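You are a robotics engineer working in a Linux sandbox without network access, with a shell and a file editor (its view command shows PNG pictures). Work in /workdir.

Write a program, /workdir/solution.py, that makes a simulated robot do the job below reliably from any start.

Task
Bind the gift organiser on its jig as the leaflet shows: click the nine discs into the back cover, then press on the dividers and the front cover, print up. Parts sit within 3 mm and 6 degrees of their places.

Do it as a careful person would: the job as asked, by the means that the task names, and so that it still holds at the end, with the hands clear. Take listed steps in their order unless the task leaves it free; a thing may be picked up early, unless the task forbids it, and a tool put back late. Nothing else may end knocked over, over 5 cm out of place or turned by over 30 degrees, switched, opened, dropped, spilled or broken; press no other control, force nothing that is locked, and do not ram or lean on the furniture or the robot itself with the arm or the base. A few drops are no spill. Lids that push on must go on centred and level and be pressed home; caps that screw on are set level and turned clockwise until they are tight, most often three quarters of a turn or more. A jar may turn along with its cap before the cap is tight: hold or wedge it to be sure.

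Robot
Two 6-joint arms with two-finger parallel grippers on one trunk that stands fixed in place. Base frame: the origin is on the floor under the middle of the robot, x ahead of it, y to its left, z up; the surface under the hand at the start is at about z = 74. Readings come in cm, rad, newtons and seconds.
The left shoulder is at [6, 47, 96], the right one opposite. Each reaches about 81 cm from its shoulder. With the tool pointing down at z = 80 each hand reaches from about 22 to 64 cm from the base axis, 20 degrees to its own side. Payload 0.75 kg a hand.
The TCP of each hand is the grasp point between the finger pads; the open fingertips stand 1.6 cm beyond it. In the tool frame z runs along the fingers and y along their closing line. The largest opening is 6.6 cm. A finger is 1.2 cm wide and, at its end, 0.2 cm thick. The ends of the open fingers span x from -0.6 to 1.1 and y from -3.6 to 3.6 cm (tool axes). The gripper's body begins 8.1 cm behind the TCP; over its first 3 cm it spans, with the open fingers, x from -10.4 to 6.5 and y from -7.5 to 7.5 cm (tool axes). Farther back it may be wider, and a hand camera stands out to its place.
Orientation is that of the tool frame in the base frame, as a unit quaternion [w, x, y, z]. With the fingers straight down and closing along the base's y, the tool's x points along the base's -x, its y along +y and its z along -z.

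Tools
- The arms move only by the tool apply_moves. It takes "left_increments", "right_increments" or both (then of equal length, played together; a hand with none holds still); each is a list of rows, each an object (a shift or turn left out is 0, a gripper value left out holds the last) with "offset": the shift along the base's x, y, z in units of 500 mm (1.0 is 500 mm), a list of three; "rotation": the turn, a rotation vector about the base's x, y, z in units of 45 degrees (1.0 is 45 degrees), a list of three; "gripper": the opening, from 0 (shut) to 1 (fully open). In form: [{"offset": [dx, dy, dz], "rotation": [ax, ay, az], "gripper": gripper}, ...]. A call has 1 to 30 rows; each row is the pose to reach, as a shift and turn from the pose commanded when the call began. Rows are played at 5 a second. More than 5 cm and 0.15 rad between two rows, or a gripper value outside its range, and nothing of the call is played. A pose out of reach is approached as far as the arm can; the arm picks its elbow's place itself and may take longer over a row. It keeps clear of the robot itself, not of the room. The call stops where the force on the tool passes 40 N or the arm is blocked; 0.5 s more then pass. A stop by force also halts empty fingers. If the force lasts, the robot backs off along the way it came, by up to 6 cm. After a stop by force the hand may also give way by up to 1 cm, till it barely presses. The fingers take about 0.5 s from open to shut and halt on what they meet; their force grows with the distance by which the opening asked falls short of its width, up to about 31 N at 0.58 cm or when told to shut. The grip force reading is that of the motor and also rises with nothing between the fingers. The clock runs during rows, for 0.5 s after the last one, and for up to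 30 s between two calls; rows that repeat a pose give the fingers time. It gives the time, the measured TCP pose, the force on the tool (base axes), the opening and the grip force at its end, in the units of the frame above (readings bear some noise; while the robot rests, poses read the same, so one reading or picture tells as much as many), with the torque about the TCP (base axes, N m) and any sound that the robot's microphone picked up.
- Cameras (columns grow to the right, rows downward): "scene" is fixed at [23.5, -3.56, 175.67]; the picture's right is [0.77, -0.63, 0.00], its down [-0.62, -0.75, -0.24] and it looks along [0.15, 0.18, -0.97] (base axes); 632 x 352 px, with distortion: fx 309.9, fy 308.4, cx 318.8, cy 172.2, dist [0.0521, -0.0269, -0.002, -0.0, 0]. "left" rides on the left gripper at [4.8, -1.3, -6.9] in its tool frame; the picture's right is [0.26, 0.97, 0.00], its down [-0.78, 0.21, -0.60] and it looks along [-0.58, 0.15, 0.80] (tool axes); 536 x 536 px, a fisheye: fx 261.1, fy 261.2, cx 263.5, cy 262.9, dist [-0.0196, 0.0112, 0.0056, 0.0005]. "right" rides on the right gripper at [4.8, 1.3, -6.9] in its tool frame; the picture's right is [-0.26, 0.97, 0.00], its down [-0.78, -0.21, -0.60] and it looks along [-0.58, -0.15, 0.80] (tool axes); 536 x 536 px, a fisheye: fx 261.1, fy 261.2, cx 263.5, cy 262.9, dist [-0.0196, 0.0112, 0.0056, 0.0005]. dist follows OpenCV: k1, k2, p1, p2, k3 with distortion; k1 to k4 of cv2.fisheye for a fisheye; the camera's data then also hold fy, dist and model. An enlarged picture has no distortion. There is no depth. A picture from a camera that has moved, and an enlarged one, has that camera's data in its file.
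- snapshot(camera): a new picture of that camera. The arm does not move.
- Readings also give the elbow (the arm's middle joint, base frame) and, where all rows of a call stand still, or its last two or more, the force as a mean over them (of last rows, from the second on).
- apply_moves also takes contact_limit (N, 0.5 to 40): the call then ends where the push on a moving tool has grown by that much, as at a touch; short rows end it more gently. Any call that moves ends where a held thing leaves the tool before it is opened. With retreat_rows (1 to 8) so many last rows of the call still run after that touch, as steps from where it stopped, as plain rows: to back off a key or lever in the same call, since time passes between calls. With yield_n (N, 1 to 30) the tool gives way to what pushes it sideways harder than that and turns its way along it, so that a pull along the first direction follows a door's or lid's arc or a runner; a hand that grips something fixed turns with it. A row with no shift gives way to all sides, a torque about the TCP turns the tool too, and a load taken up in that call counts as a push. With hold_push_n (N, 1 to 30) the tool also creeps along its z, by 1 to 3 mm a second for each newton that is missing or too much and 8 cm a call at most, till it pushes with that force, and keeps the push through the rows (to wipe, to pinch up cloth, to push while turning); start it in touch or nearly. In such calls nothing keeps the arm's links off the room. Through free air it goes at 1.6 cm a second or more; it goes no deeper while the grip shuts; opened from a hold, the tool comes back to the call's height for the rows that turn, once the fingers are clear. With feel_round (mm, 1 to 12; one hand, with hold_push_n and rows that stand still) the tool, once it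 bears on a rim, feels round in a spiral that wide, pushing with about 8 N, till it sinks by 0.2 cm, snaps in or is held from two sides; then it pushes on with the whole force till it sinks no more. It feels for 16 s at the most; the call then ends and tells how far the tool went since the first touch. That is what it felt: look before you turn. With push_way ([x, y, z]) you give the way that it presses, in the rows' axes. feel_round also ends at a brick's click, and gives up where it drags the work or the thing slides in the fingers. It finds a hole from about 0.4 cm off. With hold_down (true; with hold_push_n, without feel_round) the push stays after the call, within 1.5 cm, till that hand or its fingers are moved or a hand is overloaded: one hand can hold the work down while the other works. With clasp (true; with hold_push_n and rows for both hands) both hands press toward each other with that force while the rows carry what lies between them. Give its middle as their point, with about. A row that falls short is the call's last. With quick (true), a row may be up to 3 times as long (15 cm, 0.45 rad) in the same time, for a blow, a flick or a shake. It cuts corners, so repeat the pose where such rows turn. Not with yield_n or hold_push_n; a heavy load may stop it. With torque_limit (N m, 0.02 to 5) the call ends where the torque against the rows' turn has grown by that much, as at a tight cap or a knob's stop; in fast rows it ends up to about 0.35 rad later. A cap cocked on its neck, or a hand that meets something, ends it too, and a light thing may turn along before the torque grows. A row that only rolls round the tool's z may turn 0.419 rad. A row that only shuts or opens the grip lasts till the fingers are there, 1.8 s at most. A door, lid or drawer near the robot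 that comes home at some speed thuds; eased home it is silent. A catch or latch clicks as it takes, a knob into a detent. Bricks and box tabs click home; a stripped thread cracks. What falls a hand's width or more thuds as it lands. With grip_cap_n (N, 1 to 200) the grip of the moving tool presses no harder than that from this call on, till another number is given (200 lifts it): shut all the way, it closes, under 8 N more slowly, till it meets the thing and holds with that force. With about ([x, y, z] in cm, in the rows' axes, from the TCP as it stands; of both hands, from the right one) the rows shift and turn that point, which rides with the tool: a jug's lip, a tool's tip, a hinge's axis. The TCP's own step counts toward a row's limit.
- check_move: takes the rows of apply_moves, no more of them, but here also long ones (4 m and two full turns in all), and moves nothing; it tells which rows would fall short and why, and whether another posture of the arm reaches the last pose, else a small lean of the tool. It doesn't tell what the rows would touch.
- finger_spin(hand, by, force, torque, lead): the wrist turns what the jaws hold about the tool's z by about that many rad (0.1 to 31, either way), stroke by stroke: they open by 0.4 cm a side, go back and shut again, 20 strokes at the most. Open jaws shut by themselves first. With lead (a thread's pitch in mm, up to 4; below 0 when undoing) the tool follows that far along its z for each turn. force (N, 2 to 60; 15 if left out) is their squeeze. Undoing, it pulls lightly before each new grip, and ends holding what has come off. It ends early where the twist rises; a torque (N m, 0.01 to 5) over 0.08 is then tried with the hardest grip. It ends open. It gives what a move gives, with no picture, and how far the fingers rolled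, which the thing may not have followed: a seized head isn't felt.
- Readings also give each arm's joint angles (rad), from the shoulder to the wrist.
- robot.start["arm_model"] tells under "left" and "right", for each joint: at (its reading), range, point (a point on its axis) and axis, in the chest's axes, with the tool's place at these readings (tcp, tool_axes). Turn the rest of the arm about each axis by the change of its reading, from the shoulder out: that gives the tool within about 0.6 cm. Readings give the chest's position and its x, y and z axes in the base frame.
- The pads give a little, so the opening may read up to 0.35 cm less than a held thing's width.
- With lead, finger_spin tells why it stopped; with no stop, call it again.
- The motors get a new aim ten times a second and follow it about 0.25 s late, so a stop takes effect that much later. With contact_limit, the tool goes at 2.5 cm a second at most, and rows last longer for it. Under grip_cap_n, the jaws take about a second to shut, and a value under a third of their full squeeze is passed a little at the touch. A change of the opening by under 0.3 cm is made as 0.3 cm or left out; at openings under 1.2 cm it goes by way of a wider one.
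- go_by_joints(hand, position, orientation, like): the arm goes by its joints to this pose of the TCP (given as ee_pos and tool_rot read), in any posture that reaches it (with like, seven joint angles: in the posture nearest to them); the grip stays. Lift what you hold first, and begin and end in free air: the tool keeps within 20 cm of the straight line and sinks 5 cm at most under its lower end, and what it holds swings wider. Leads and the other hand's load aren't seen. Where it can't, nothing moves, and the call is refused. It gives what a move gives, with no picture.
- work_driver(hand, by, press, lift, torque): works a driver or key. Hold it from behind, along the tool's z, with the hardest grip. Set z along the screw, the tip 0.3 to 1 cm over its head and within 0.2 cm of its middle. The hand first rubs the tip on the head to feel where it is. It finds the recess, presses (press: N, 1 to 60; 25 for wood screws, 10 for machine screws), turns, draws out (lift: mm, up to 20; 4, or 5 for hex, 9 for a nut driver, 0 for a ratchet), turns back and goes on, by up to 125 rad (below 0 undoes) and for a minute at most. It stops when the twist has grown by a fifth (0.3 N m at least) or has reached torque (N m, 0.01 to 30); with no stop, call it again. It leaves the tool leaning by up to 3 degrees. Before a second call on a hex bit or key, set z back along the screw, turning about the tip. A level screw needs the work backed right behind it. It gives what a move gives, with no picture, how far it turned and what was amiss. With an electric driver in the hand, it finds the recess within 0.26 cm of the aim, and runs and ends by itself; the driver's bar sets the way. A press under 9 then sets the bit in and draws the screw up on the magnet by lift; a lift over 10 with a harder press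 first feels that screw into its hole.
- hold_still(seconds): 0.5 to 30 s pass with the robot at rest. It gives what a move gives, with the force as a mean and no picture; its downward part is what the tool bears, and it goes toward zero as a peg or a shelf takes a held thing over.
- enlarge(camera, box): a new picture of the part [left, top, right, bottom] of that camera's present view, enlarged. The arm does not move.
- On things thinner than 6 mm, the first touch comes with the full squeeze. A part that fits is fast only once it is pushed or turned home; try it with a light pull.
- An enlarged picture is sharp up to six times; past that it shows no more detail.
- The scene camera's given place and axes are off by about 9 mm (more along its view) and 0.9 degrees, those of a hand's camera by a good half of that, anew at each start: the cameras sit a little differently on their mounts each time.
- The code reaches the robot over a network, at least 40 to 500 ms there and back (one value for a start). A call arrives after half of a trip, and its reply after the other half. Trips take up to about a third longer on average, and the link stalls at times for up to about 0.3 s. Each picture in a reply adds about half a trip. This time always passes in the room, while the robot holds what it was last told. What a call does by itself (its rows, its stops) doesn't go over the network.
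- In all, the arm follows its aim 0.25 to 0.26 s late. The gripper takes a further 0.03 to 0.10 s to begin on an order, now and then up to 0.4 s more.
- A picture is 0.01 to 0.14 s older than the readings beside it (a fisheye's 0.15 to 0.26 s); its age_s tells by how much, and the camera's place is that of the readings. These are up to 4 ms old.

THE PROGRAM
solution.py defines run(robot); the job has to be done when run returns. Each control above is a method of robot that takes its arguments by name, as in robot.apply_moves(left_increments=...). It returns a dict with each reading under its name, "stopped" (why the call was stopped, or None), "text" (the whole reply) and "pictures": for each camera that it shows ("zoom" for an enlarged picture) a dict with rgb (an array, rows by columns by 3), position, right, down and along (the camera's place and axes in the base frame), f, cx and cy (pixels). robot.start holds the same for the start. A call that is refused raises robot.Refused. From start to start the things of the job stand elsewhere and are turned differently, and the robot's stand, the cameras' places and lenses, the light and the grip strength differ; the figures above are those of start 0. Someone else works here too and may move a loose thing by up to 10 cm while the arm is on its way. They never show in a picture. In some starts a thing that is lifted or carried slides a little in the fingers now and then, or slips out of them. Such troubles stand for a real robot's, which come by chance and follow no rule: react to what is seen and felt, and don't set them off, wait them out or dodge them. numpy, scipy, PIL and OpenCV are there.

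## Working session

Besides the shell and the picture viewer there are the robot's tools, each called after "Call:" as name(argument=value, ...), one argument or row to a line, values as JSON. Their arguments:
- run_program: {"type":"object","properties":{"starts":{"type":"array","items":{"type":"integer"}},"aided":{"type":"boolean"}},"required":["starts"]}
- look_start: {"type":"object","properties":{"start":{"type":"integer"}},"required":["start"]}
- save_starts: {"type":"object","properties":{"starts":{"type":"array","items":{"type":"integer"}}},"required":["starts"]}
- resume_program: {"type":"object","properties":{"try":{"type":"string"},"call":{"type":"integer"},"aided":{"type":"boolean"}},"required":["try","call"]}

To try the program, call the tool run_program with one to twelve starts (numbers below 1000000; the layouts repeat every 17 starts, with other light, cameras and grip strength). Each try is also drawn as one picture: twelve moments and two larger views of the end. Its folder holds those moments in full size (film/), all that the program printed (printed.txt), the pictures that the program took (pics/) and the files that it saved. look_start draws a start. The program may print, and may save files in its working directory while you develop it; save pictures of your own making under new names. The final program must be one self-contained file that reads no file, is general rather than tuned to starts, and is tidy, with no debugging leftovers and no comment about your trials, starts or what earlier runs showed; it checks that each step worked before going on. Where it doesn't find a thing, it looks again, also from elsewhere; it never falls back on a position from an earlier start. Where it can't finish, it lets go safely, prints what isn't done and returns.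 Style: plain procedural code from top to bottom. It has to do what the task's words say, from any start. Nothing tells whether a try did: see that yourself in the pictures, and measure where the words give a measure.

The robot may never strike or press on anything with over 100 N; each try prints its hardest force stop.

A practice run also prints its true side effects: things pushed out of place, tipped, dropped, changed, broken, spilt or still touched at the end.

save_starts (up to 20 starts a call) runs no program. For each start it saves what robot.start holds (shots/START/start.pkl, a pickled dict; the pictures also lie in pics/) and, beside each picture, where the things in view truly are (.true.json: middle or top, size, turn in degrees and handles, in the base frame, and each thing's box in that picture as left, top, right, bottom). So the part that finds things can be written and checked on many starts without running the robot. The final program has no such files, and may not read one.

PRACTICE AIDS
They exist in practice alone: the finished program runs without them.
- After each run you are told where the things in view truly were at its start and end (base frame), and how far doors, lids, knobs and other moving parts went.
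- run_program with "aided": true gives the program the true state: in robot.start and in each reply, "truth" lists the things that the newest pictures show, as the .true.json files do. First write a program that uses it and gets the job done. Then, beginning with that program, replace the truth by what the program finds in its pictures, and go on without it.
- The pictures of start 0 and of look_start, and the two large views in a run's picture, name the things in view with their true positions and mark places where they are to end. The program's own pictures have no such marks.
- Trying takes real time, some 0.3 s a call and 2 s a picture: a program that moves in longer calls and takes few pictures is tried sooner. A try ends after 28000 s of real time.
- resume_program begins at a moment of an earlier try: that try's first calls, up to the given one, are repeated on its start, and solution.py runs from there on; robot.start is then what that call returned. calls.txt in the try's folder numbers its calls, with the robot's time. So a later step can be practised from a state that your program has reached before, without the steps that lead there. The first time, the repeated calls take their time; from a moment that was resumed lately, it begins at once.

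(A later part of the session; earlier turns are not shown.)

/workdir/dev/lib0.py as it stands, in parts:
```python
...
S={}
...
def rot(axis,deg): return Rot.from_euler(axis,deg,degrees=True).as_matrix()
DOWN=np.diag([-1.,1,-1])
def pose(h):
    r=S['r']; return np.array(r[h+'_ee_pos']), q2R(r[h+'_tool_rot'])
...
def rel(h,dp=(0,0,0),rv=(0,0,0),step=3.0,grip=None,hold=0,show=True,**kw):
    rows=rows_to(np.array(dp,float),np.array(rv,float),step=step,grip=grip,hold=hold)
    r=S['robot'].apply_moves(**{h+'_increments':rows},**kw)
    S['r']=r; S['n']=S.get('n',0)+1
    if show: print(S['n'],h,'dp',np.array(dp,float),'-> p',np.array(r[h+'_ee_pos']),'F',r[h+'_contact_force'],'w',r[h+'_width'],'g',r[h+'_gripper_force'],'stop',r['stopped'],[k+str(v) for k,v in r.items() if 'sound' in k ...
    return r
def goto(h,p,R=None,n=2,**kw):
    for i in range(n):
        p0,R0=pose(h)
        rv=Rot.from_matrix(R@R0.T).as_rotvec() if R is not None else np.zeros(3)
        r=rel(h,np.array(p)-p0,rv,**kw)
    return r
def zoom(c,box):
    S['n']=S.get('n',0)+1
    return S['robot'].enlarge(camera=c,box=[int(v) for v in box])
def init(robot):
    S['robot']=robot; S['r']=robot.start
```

```bash
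cd /workdir; d=$(ls -d runs/* | tail -1); ls $d/pics | grep png; cat $d/calls.txt; cut -c1-400 $d/printed.txt
```

```text
000_left.png
000_right.png
000_scene.png
007_zoom.png
015_zoom.png
1 1.9 s apply_moves
2 5.4 s apply_moves
3 6.4 s apply_moves
4 7.8 s apply_moves
5 8.9 s apply_moves
6 9.2 s enlarge
7 12.8 s apply_moves
8 16.2 s apply_moves
9 17.3 s apply_moves
10 18.5 s apply_moves
11 19.5 s apply_moves
12 19.9 s enlarge
1 right dp [ -0.36 -14.02  10.26] -> p [ 35.31 -14.37 107.4 ] F [12.4, 13.9, 6.9] w 6.61 g 0.0 stop None []
clock: 1.9
left_ee_pos: [36.49, 38.67, 108.1]
left_tool_rot: [-0.005, 0.0, 1.0, 0.001]
left_contact_force: [3.3, -1.5, 1.6]
left_moment: [0.09, 0.21, 0.02]
left_width: 6.61
left_gripper_force: 0.1
left_joint angles: [0.267, -0.134, 0.0, 1.655, 0.0, 1.634, 0.267]
left_elbow: [7.8, 46.51, 126.49]
right_ee_pos: [35.31, -14.37, 107.4]
right_tool_rot: [-0.004, 0.003, 1.0, -0.004]
right_contact_force: [12.4, 13.9, 6.9]
right_moment: [0.15, -0.19, -0.08]
right_width: 6.61
right_gripper_force: 0.0
right_joint angles: [0.838, 0.293, 0.0, 1.129, 0.002, 1.73, 0.843]
right_elbow: [15.6, -36.3, 123.0]
right joints allow a turn about the tool's z of: [2.094, -3.84]
chest position: [0.01, 0.01, 95.99]
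chest axes: [[1.0, 0.0, 0.0], [0.0, 1.0, 0.0], [0.0, 0.0, 1.0]]
dict_keys(['stopped', 'text', 'clock', 'left_ee_pos', 'left_tool_rot', 'left_contact_force', 'left_moment', 'left_width', 'left_gripper_force', 'left_joint angles', 'left_elbow', 'right_ee_pos', 'right_tool_rot', 'right_contact_force', 'right_moment', 'right_width', 'right_gripper_force', 'right_joint angles', 'right_elbow', "right joints allow a turn about the tool's z of", 'chest position', 'che
2 left dp [  2.91 -20.67 -16.1 ] -> p [39.08 18.48 91.93] F [-8.7, 8.7, 0.5] w 6.61 g 0.1 stop None []
3 left dp [ 0.32 -0.48  0.07] -> p [39.35 17.92 92.  ] F [-8.7, 8.6, -0.3] w 6.61 g 0.1 stop None []
clock: 6.4
left_ee_pos: [39.35, 17.92, 92.0]
left_tool_rot: [0.0, 0.71, 0.704, -0.002]
left_contact_force: [-8.7, 8.6, -0.3]
left_moment: [0.15, 0.29, 0.0]
left_width: 6.61
left_gripper_force: 0.1
left_joint angles: [0.716, 0.354, 0.0, 1.56, 0.003, 1.227, -0.866]
left_elbow: [18.09, 36.5, 122.08]
right_ee_pos: [35.26, -14.59, 107.47]
right_tool_rot: [-0.006, 0.003, 1.0, -0.005]
right_contact_force: [8.8, 10.4, 1.2]
right_moment: [0.13, -0.23, -0.09]
right_width: 6.61
right_gripper_force: 0.1
right_joint angles: [0.836, 0.291, 0.0, 1.133, 0.003, 1.733, 0.84]
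right_elbow: [15.6, -36.39, 123.0]
left joints allow a turn about the tool's z of: [2.094, -3.84]
chest position: [0.01, 0.01, 95.99]
chest axes: [[1.0, 0.0, 0.0], [0.0, 1.0, 0.0], [0.0, 0.0, 1.0]]
4 left dp [ 0.05  0.08 -8.  ] -> p [39.67 17.66 84.39] F [2.1, -2.4, 4.0] w 6.61 g 0.1 stop None []
5 left dp [-0.27  0.34 -0.39] -> p [39.41 17.93 83.81] F [-1.3, 1.5, 2.0] w 6.61 g 0.1 stop None []
clock: 8.9
left_ee_pos: [39.41, 17.93, 83.81]
left_tool_rot: [0.001, 0.705, 0.71, 0.001]
left_contact_force: [-1.3, 1.5, 2.0]
left_moment: [-0.27, -0.19, -0.01]
left_width: 6.61
left_gripper_force: 0.1
left_joint angles: [0.717, 0.473, 0.0, 1.669, -0.003, 0.997, -0.846]
left_elbow: [20.28, 34.49, 119.99]
right_ee_pos: [35.25, -14.62, 107.5]
right_tool_rot: [-0.006, 0.003, 1.0, -0.005]
right_contact_force: [7.9, 8.4, 2.0]
right_moment: [0.09, -0.17, -0.04]
right_width: 6.61
right_gripper_force: 0.0
right_joint angles: [0.834, 0.29, 0.0, 1.134, 0.003, 1.735, 0.84]
right_elbow: [15.61, -36.39, 123.09]
left joints allow a turn about the tool's z of: [2.094, -3.84]
chest position: [0.01, 0.01, 95.99]
chest axes: [[1.0, 0.0, 0.0], [0.0, 1.0, 0.0], [0.0, 0.0, 1.0]]
7 left dp [-0.01  0.07  8.19] -> p [39.11 18.33 90.33] F [-1.8, -0.1, -7.0] w 6.61 g 0.1 stop None []
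8 left dp [ 0.29 -0.33 -0.33] -> p [39.54 18.04 90.81] F [-1.9, 2.8, -1.4] w 6.61 g 0.2 stop None []
9 left dp [-0.14 -0.04 -0.81] -> p [39.44 17.77 89.91] F [8.7, -9.1, 0.8] w 6.61 g 0.0 stop None []
10 left dp [-0.04  0.23 -5.91] -> p [39.55 18.   85.29] F [1.5, -2.3, 3.9] w 6.61 g 0.0 stop None []
11 left dp [-0.15  0.   -1.29] -> p [39.45 18.08 83.84] F [0.8, 0.0, 4.5] w 6.61 g 0.1 stop None []
[{'name': 'gold binding disc', 'centre': [31.9, 38.4, 76.3], 'size': [3.2, 0.7, 3.2], 'yaw': -85.0, 'tilt': 0, 'foot_top_z': [74.7, 77.9]}, {'name': 'gold binding disc', 'centre': [32.3, 33.2, 76.3], 'size': [3.2, 0.7, 3.2], 'yaw': -85.0, 'tilt': 0, 'foot_top_z': [74.7, 77.9]}, {'name': 'gold binding disc', 'centre': [32.7, 28.0, 76.3], 'size': [3.2, 0.7, 3.2], 'yaw': -85.0, 'tilt': 0, 'foot_top_z
```

```bash
cd /workdir; d=$(ls -d runs/* | tail -1); grep dict_keys $d/printed.txt | cut -c380-; cat $d/pics/007_zoom.json; python3 -c "
import cv2,numpy as np
cv2.imwrite('/tmp/a.png',np.hstack([cv2.imread('$d/pics/007_zoom.png'),cv2.imread('$d/pics/015_zoom.png')]))"
```

```text
chest position', 'chest axes', 'truth', 'pictures']) dict_keys([])
{"position": [38.15, 22.75, 90.68], "right": [0.9646, 0.2637, 0.0017], "down": [0.2106, -0.774, 0.5971], "along": [0.1587, -0.5756, -0.8022], "f": 433.6, "cx": 237.9, "cy": 361.7, "age_s": 0.234}
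```

View /tmp/a.png

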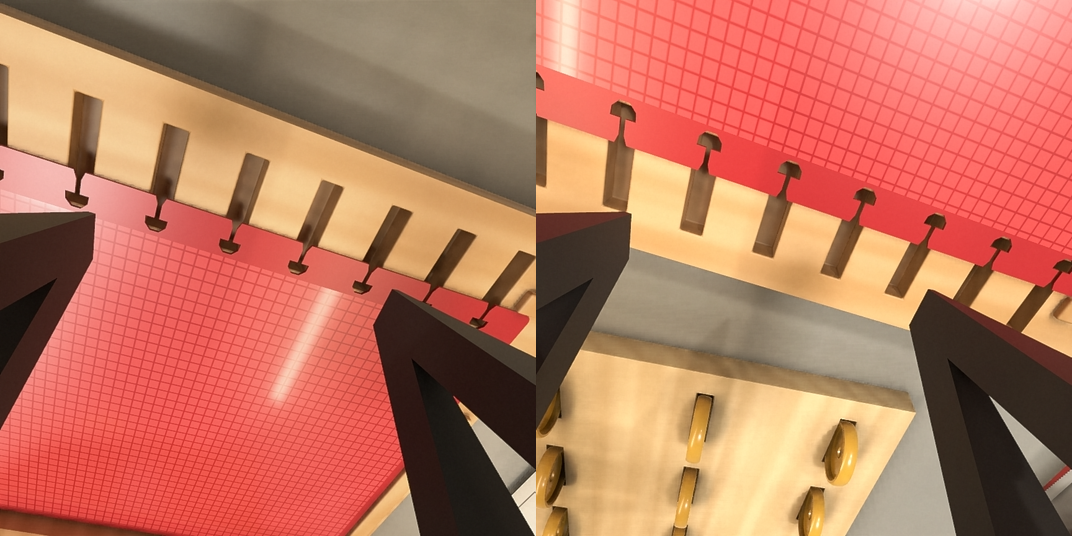

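```bash
cd /workdir/dev; cat >> lib0.py <<'E'
def snap(c):
    S['n']=S.get('n',0)+1
    return S['robot'].snapshot(camera=c)
def save(name,obj): pickle.dump(obj,open(name+'.pkl','wb'))
def truth(r,pat):
    for t in r.get('truth',[]):
        if pat in t['name']: print('   T',t['name'],t.get('centre'),t.get('yaw'),t.get('tilt'),t.get('foot_top_z'))
def project(c,P):
    d=np.atleast_2d(P)-c['position']; x,y,z=d@c['right'],d@c['down'],d@c['along']
    if c.get('model')=='fisheye':
        r=np.hypot(x,y); th=np.arctan2(r,z); k=c['dist']; td=th*(1+k[0]*th**2+k[1]*th**4+k[2]*th**6+k[3]*th**8)
        return np.c_[c['cx']+c['f']*td*x/np.maximum(r,1e-9),c['cy']+c['fy']*td*y/np.maximum(r,1e-9)]
    return np.c_[c['cx']+c['f']*x/z,c['cy']+c['f']*y/z]
E
cat > e1.py <<'E'
def tiles(h,name,boxes):
    out=[snap(h)['pictures'][h]]
    for b in boxes: out.append(zoom(h,b)['pictures']['zoom'])
    save(name,dict(pics=out,r={k:v for k,v in S['r'].items() if k!='pictures'}))
def run(robot):
    init(robot)
    r=goto('right',[30,-35,108],DOWN,n=1,show=False)
    R=rot('z',-90)@DOWN
    B=[[x,y,x+130,y+130] for y in (20,140,260) for x in (80,200,320)]
    r=goto('left',[39.4,6,96],R,show=False); goto('left',[39.4,4,96],rot('x',-20)@R,show=False); robot.hold_still(seconds=1)
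    tiles('left','v1',[[100,60,420,380]]+B)
    r=goto('left',[39.4,16,88],R,show=False); robot.hold_still(seconds=1)
    tiles('left','v2',[[100,60,420,380]]+B[3:])
    r=goto('left',[39.4,14,84],R,show=False); 
    r=goto('left',[39.4,14,81],R,show=False); robot.hold_still(seconds=1)
    tiles('left','v3',[[100,60,420,380],[190,60,320,190]])
    r=goto('left',[39.4,16,90],DOWN,show=False); 
    r=goto('left',[30,10,84],DOWN,show=False);robot.hold_still(seconds=1)
    tiles('left','v4',[[100,60,420,380],[60,160,260,360],[300,160,500,360]])
E
cat lib0.py e1.py > ../solution.py
```

```text
(no output)
```

Call:
run_program(
  starts=[8],
)

```text
start 8: the program ran to its end; ended at 45 s after 45 calls; force stops 0; side effects: none; picture: runs/004_start8/film.png
truly, at the start (base frame, cm): gold binding disc middle [31.9, 38.4, 76.3], turned -85.0 degrees; gold binding disc middle [32.3, 33.2, 76.3], turned -85.0 degrees; gold binding disc middle [32.7, 28.0, 76.3], turned -85.0 degrees; gold binding disc middle [38.8, 39.0, 76.3], turned -85.0 degrees; gold binding disc middle [39.3, 33.8, 76.3], turned -85.0 degrees; gold binding disc middle [39.7, 28.6, 76.3], turned -85.0 degrees; gold binding disc middle [45.8, 39.5, 76.3], turned -85.0 degrees; gold binding disc middle [46.2, 34.4, 76.3], turned -85.0 degrees; gold binding disc middle [46.7, 29.2, 76.3], turned -85.0 degrees; green budget divider middle [39.4, -19.9, 84.7], turned 90.0 degrees; yellow gifts divider middle [39.4, -10.9, 84.7], turned 90.0 degrees; pink cards divider middle [39.4, -22.9, 84.7], turned 90.0 degrees; purple party divider middle [39.4, -13.9, 84.7], turned 90.0 degrees; blue menu divider middle [39.4, -16.9, 84.7], turned 90.0 degrees; floral front cover middle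 [39.4, -26.0, 84.7], turned -90.0 degrees; red check back cover middle [39.4, 7.8, 76.7], turned -90.0 degrees
truly, at the end (base frame, cm): gold binding disc middle [31.9, 38.4, 76.3], turned -85.0 degrees; gold binding disc middle [32.3, 33.2, 76.3], turned -85.0 degrees; gold binding disc middle [32.7, 28.0, 76.3], turned -85.0 degrees; gold binding disc middle [38.8, 39.0, 76.3], turned -85.0 degrees; gold binding disc middle [39.3, 33.8, 76.3], turned -85.0 degrees; gold binding disc middle [39.7, 28.6, 76.3], turned -85.0 degrees; gold binding disc middle [45.8, 39.5, 76.3], turned -85.0 degrees; gold binding disc middle [46.2, 34.4, 76.3], turned -85.0 degrees; gold binding disc middle [46.7, 29.2, 76.3], turned -85.0 degrees; green budget divider middle [39.4, -19.9, 84.7], turned 90.0 degrees; yellow gifts divider middle [39.4, -10.9, 84.7], turned 90.0 degrees; pink cards divider middle [39.4, -22.9, 84.7], turned 90.0 degrees; purple party divider middle [39.4, -13.9, 84.7], turned 90.0 degrees; blue menu divider middle [39.4, -16.9, 84.7], turned 90.0 degrees; floral front cover middle [39.4, -26.0, 84.7], turned -90.0 degrees; red check back cover middle [39.4, 7.8, 76.7], turned -90.0 degrees
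```

```bash
cd /workdir; d=$(ls -d runs/* | tail -1); ls $d; cat > dev/mont.py <<'E'
import sys,cv2,numpy as np,glob
def mont(ims,cols,out='/tmp/a.png',scale=1):
    h=max(i.shape[0] for i in ims); w=max(i.shape[1] for i in ims)
    rows=(len(ims)+cols-1)//cols
    o=np.zeros((rows*h,cols*w,3),np.uint8)
    for k,i in enumerate(ims): o[(k//cols)*h:(k//cols)*h+i.shape[0],(k%cols)*w:(k%cols)*w+i.shape[1]]=i
    if scale!=1: o=cv2.resize(o,None,fx=scale,fy=scale,interpolation=cv2.INTER_AREA)
    cv2.imwrite(out,o)
if __name__=='__main__':
    cols=int(sys.argv[1]); scale=float(sys.argv[2]); ims=[]
    for f in sys.argv[3:]:
        i=cv2.imread(f); cv2.putText(i,f.split('/')[-1][:-4],(4,18),0,0.6,(255,255,0),2); ims.append(i)
    mont(ims,cols,scale=scale)
E
python3 -c "
import pickle,sys,glob
sys.path.insert(0,'dev')
from mont import *
ims=[]
for v in 'v1 v2 v3 v4'.split():
    f=glob.glob('$d/**/'+v+'.pkl',recursive=True)[0]
    D=pickle.load(open(f,'rb')); ims+=[p['rgb'][...,::-1] for p in D['pics'][:2]]
mont(ims,4,scale=0.8)
"
```

```text
calls.txt
film
film.png
pics
printed.txt
solution.py
v1.pkl
v2.pkl
v3.pkl
v4.pkl
```

View /tmp/a.png

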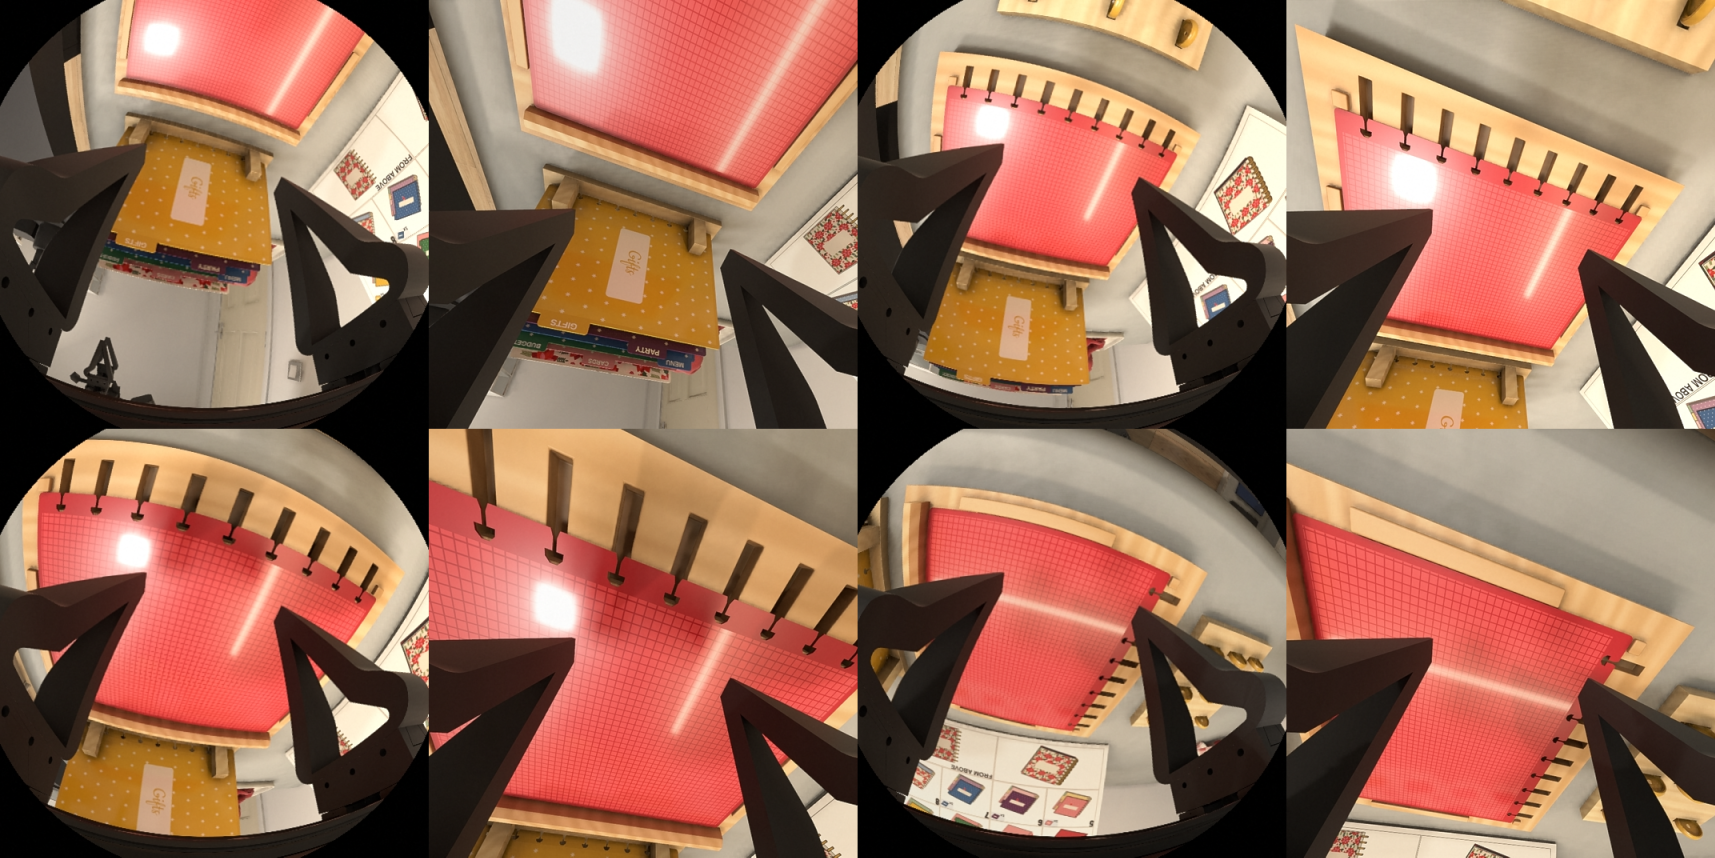

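```bash
cd /workdir/dev; cat > geo.py <<'E'
from lib0 import *
from mont import mont
import glob
def ortho(pics,org,ex,ey,nx,ny,res):
    # pixel (i,j) -> org+ex*i*res+ey*j*res
    J,I=np.mgrid[0:ny,0:nx]
    P=np.array(org)+np.outer(I.ravel()*res,ex)+np.outer(J.ravel()*res,ey)
    out=np.zeros((ny,nx,3),np.uint8)
    for c in pics:
        uv=project(c,P).reshape(ny,nx,2).astype(np.float32)
        h,w=c['rgb'].shape[:2]
        ok=(uv[...,0]>0)&(uv[...,0]<w-1)&(uv[...,1]>0)&(uv[...,1]<h-1)&(((P-c['position'])@c['along']).reshape(ny,nx)>0)
        im=cv2.remap(c['rgb'],uv[...,0],uv[...,1],cv2.INTER_CUBIC)
        out[ok]=im[ok]
    return out[...,::-1].copy()
def load(run,name): return pickle.load(open(glob.glob(f'/workdir/runs/{run:03d}_*/{name}.pkl')[0],'rb'))
E
python3 -c "
from geo import *
D=load(4,'v2')
o=ortho(D['pics'],[22,24,76.7],[1,0,0],[0,-1,0],1400,1200,0.025)
cv2.imwrite('/tmp/a.png',o)
"
```

```text
(no output)
```

View /tmp/a.png

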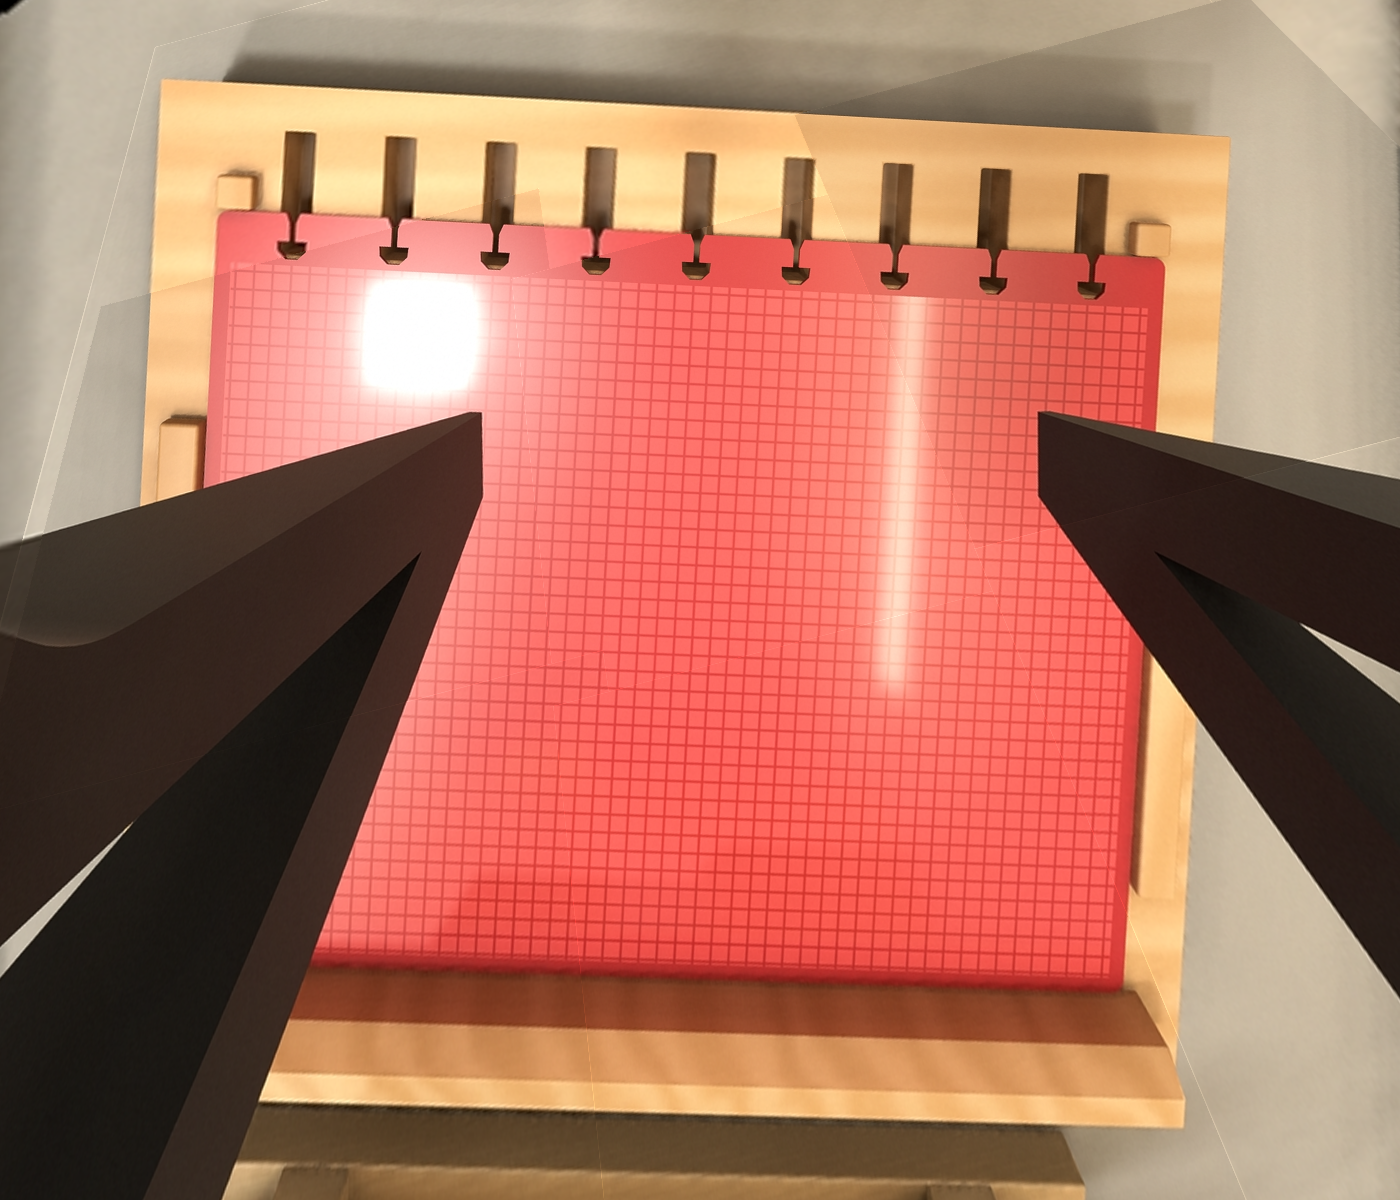

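```bash
cd /workdir/dev; cat >> geo.py <<'E'
from scipy.optimize import least_squares
def moved(c,x):
    R=Rot.from_rotvec(x[:3]).as_matrix(); d=dict(c)
    d['position']=c['position']+x[3:6]
    for k in('right','down','along'): d[k]=R@c[k]
    return d
def grid(o,org,res,step=1.0,sx=1,sy=-1):
    o=o.copy()
    for k in range(-40,41):
        x=int(round((k*step-org[0])/res*sx)); y=int(round((k*step-org[1])/res*sy))
        if 0<=x<o.shape[1]: cv2.line(o,(x,0),(x,10),(255,0,0),1); cv2.putText(o,'%g'%(k*step),(x+2,22),0,0.4,(255,0,0),1)
        if 0<=y<o.shape[0]: cv2.line(o,(0,y),(10,y),(255,0,0),1); cv2.putText(o,'%g'%(k*step),(12,y+4),0,0.4,(255,0,0),1)
    return o
E
python3 -c "
from geo import *
D=load(4,'v2'); c=D['pics'][1]
px=np.array([(291,250),(393,256),(495,261),(595,266),(696,271),(795,276),(894,281),(993,286),(1091,291),(218,210),(1166,258),(1122,992),(205,480),(320,968)],float)
P=np.c_[22+px[:,0]*.025,24-px[:,1]*.025,np.full(len(px),76.7)]
uv=project(c,P)
def model(x):
    Q=[(39.4+(k-4)*x[6],7.8+x[7],76.7) for k in range(9)]+[(39.4-12.05,17.3,76.7),(39.4+12.05,17.3,76.7),(39.4+12.05,-1.7,76.7),(39.4-12.05,x[8],76.7),(x[9],-1.7,76.7)]
    return np.array(Q)
s=least_squares(lambda x:(project(moved(c,x),model(x))-uv).ravel(),[0,0,0,0,0,0,2.54,8.5,10,30])
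print(np.degrees(s.x[:3]),s.x[3:],s.fun)
print(np.round(s.x,4))
pics=[moved(p,s.x) for p in D['pics']]
for p in pics: p['position']=p['position']-[39.4,7.8,76.7]
o=ortho(pics,[-15,14,0],[1,0,0],[0,-1,0],1500,700,0.01)
o2=ortho(pics,[0,14,0],[1,0,0],[0,-1,0],1500,700,0.01)
cv2.imwrite('/tmp/a.png',np.vstack([grid(o,[-15,14],0.01),grid(o2,[0,14],0.01)]))
"
```

```text
[-0.33 -1.1   3.1 ] [-0.58 -0.77  0.23  2.55  8.57 10.49 30.87] [ 0.17  0.39  0.06 -0.1  -0.23 -0.14  0.11 -0.   -0.18 -0.07  0.1   0.02  0.18  0.03  0.08 -0.01  0.16 -0.01  0.03 -0.09 -0.32  0.04  0.12  0.08 -0.31  0.03
  0.04 -0.21]
[-0.01 -0.02  0.05 -0.58 -0.77  0.23  2.55  8.57 10.49 30.87]
```

View /tmp/a.png

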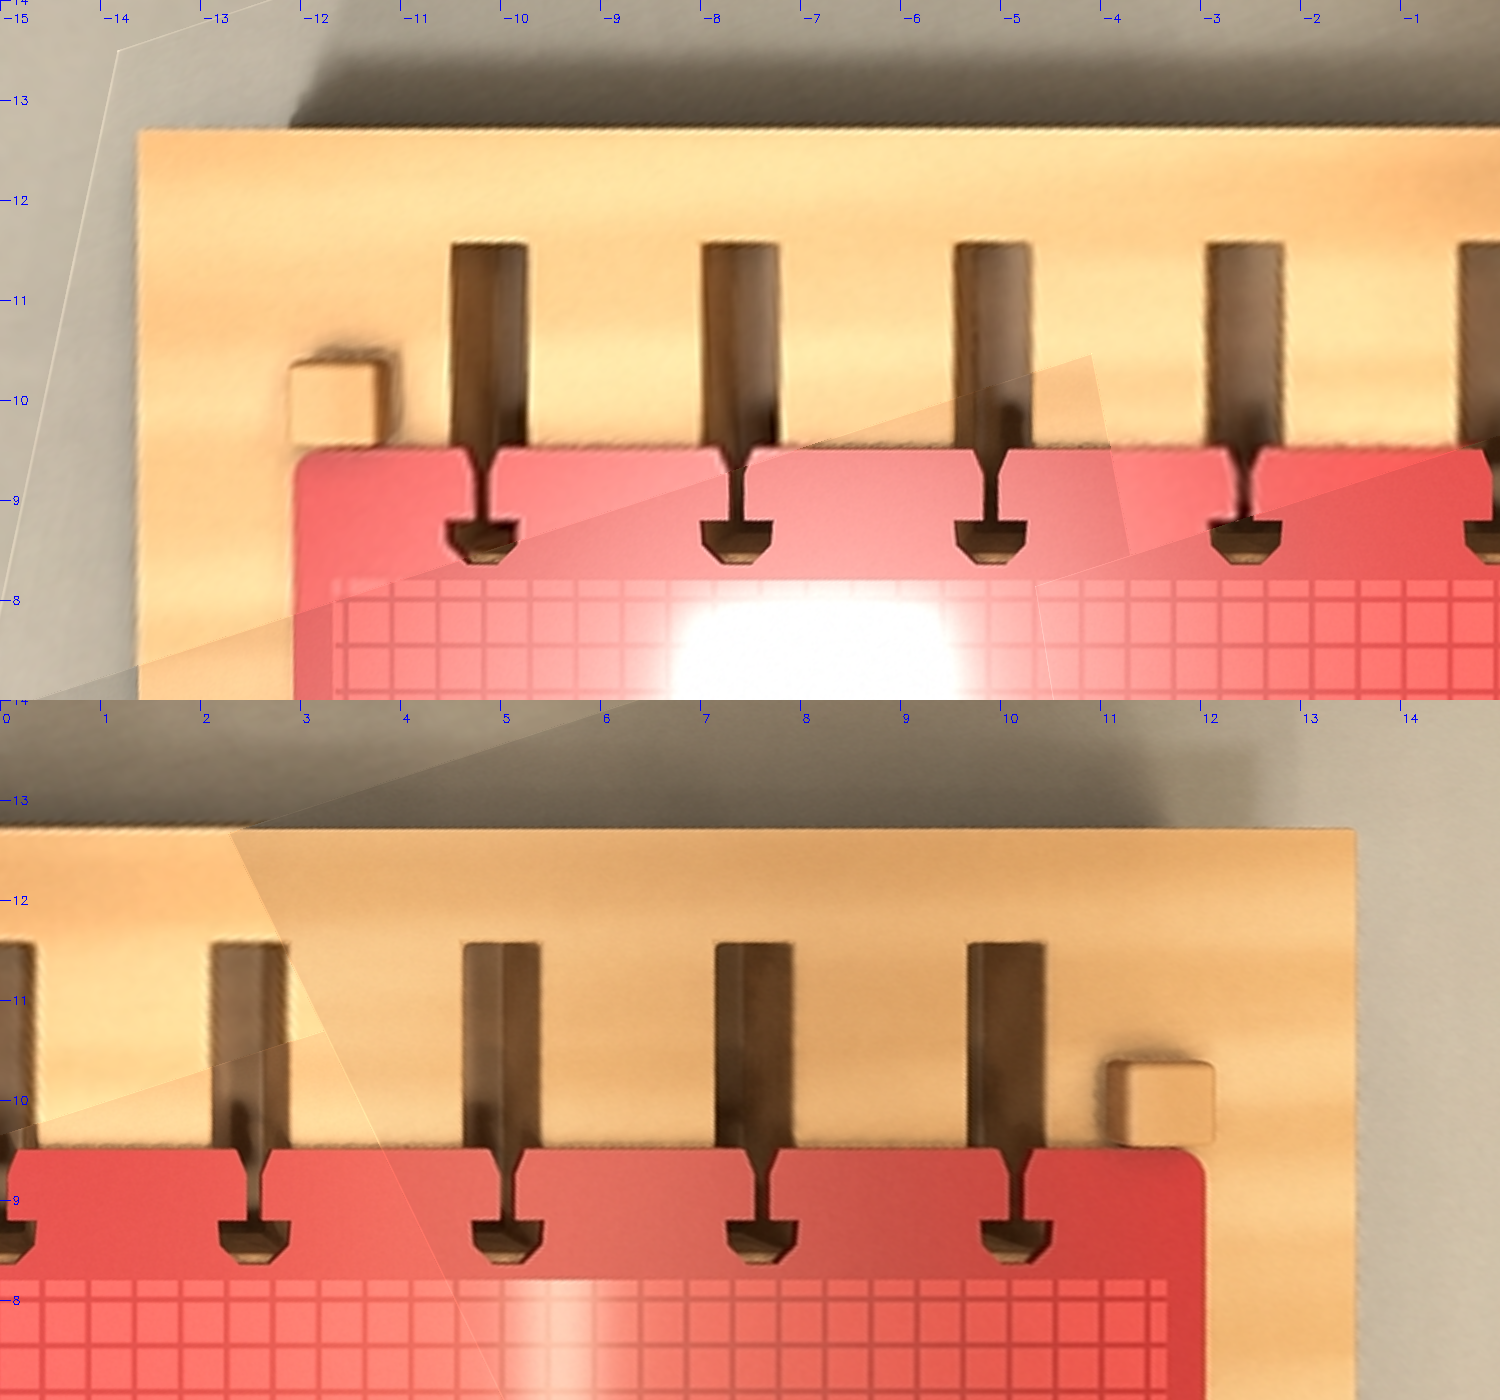

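```bash
cd /workdir/dev; cat > e1.py <<'E'
def tiles(h,name,boxes):
    out=[snap(h)['pictures'][h]]
    for b in boxes: out.append(zoom(h,b)['pictures']['zoom'])
    save(name,dict(pics=out,r={k:v for k,v in S['r'].items() if k!='pictures'}))
def run(robot):
    init(robot)
    r=goto('right',[35,-8,104],rot('z',90)@DOWN,n=2,show=False)
    r=goto('left',[45,22,92],rot('y',-25)@DOWN,show=False); robot.hold_still(seconds=1)
    c=snap('left')['pictures']['left']
    tiles('left','w0',[[130,130,400,400]])
    r=goto('left',[33,26,100],DOWN,show=False)
    r=goto('left',[28,30,88],DOWN,show=False)
    tiles('right','r0',[[130,130,400,400]])
    for k,g in enumerate((1,0.5,0.25,0)):
        rel('left',grip=g,hold=4)
        tiles('left','f%d'%k,[[130,130,400,400]])
    rel('left',grip=1,hold=4)
    r=goto('left',[33,26,100],DOWN,show=False)
    r=goto('left',[42,16,96],rot('y',-40)@DOWN,show=False)
    tiles('left','w1',[[130,60,400,330],[200,100,320,220]])
    s=snap('scene')['pictures']['scene']
    for h in ('left','right'):
        p,R=pose(h); u,v=project(s,p-8*R[:,2])[0]
        zoom('scene',[u-60,v-50,u+60,v+50])
E
cat lib0.py e1.py > ../solution.py
```

```text
(no output)
```

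Call:
run_program(
  starts=[10],
)

```text
start 10: the program ran to its end; ended at 42 s after 37 calls; force stops 0; side effects: none; picture: runs/005_start10/film.png
truly, at the start (base frame, cm): gold binding disc middle [35.5, 45.4, 76.3], turned -95.0 degrees; gold binding disc middle [35.0, 40.2, 76.3], turned -95.0 degrees; gold binding disc middle [34.6, 35.1, 76.3], turned -95.0 degrees; gold binding disc middle [42.5, 44.8, 76.3], turned -95.0 degrees; gold binding disc middle [42.0, 39.6, 76.3], turned -95.0 degrees; gold binding disc middle [41.5, 34.4, 76.3], turned -95.0 degrees; gold binding disc middle [49.4, 44.1, 76.3], turned -95.0 degrees; gold binding disc middle [49.0, 39.0, 76.3], turned -95.0 degrees; gold binding disc middle [48.5, 33.8, 76.3], turned -95.0 degrees; green budget divider middle [39.1, -15.6, 84.7], turned 89.0 degrees; yellow gifts divider middle [39.2, -6.6, 84.7], turned 89.0 degrees; pink cards divider middle [39.1, -18.6, 84.7], turned 89.0 degrees; purple party divider middle [39.2, -9.6, 84.7], turned 89.0 degrees; blue menu divider middle [39.2, -12.6, 84.7], turned 89.0 degrees; floral front cover middle [39.0, -21.7, 84.7], turned -91.0 degrees; disc holder middle [42.0, 39.6, 74.8], turned -95.0 degrees
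truly, at the end (base frame, cm): gold binding disc middle [35.5, 45.4, 76.3], turned -95.0 degrees; gold binding disc middle [35.0, 40.2, 76.3], turned -95.0 degrees; gold binding disc middle [34.6, 35.1, 76.3], turned -95.0 degrees; gold binding disc middle [42.5, 44.8, 76.3], turned -95.0 degrees; gold binding disc middle [42.0, 39.6, 76.3], turned -95.0 degrees; gold binding disc middle [41.5, 34.4, 76.3], turned -95.0 degrees; gold binding disc middle [49.4, 44.1, 76.3], turned -95.0 degrees; gold binding disc middle [49.0, 39.0, 76.3], turned -95.0 degrees; gold binding disc middle [48.5, 33.8, 76.3], turned -95.0 degrees; green budget divider middle [39.1, -15.6, 84.7], turned 89.0 degrees; yellow gifts divider middle [39.2, -6.6, 84.7], turned 89.0 degrees; pink cards divider middle [39.1, -18.6, 84.7], turned 89.0 degrees; purple party divider middle [39.2, -9.6, 84.7], turned 89.0 degrees; blue menu divider middle [39.2, -12.6, 84.7], turned 89.0 degrees; floral front cover middle [39.0, -21.7, 84.7], turned -91.0 degrees; red check back cover middle [39.4, 12.8, 76.7], turned -90.0 degrees
14 left dp [0. 0. 0.] -> p [27.85 30.24 88.15] F [-5.5, 4.5, 1.9] w 6.59 g 0.0 stop None []
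17 left dp [0. 0. 0.] -> p [27.9  30.18 88.18] F [-1.6, 1.5, 2.5] w 3.31 g 0.1 stop None []
20 left dp [0. 0. 0.] -> p [27.9  30.13 88.19] F [-3.5, 1.3, 3.0] w 1.72 g 0.1 stop None []
23 left dp [0. 0. 0.] -> p [27.92 30.11 88.19] F [-3.4, 4.0, 1.4] w 0.0 g 24.3 stop None []
26 left dp [0. 0. 0.] -> p [27.87 30.09 88.2 ] F [1.4, -1.9, 0.9] w 6.55 g 0.1 stop None []
```

```bash
cd /workdir/dev; d=$(ls -d ../runs/* | tail -1); cat $d/printed.txt; python3 -c "
from geo import *
ims=[]
for v,k in [('w0',1),('w1',1),('w1',2),('f0',0),('f0',1),('f2',1),('f3',1)]:
    ims+=[load(5,v)['pics'][k]['rgb'][...,::-1]]
ims+=[cv2.imread(f)[:,48:584] for f in sorted(glob.glob('$d/pics/*zoom.png'))[-2:]]
mont(ims,3,scale=1)
"
```

```text
14 left dp [0. 0. 0.] -> p [27.85 30.24 88.15] F [-5.5, 4.5, 1.9] w 6.59 g 0.0 stop None []
17 left dp [0. 0. 0.] -> p [27.9  30.18 88.18] F [-1.6, 1.5, 2.5] w 3.31 g 0.1 stop None []
20 left dp [0. 0. 0.] -> p [27.9  30.13 88.19] F [-3.5, 1.3, 3.0] w 1.72 g 0.1 stop None []
23 left dp [0. 0. 0.] -> p [27.92 30.11 88.19] F [-3.4, 4.0, 1.4] w 0.0 g 24.3 stop None []
26 left dp [0. 0. 0.] -> p [27.87 30.09 88.2 ] F [1.4, -1.9, 0.9] w 6.55 g 0.1 stop None []
```

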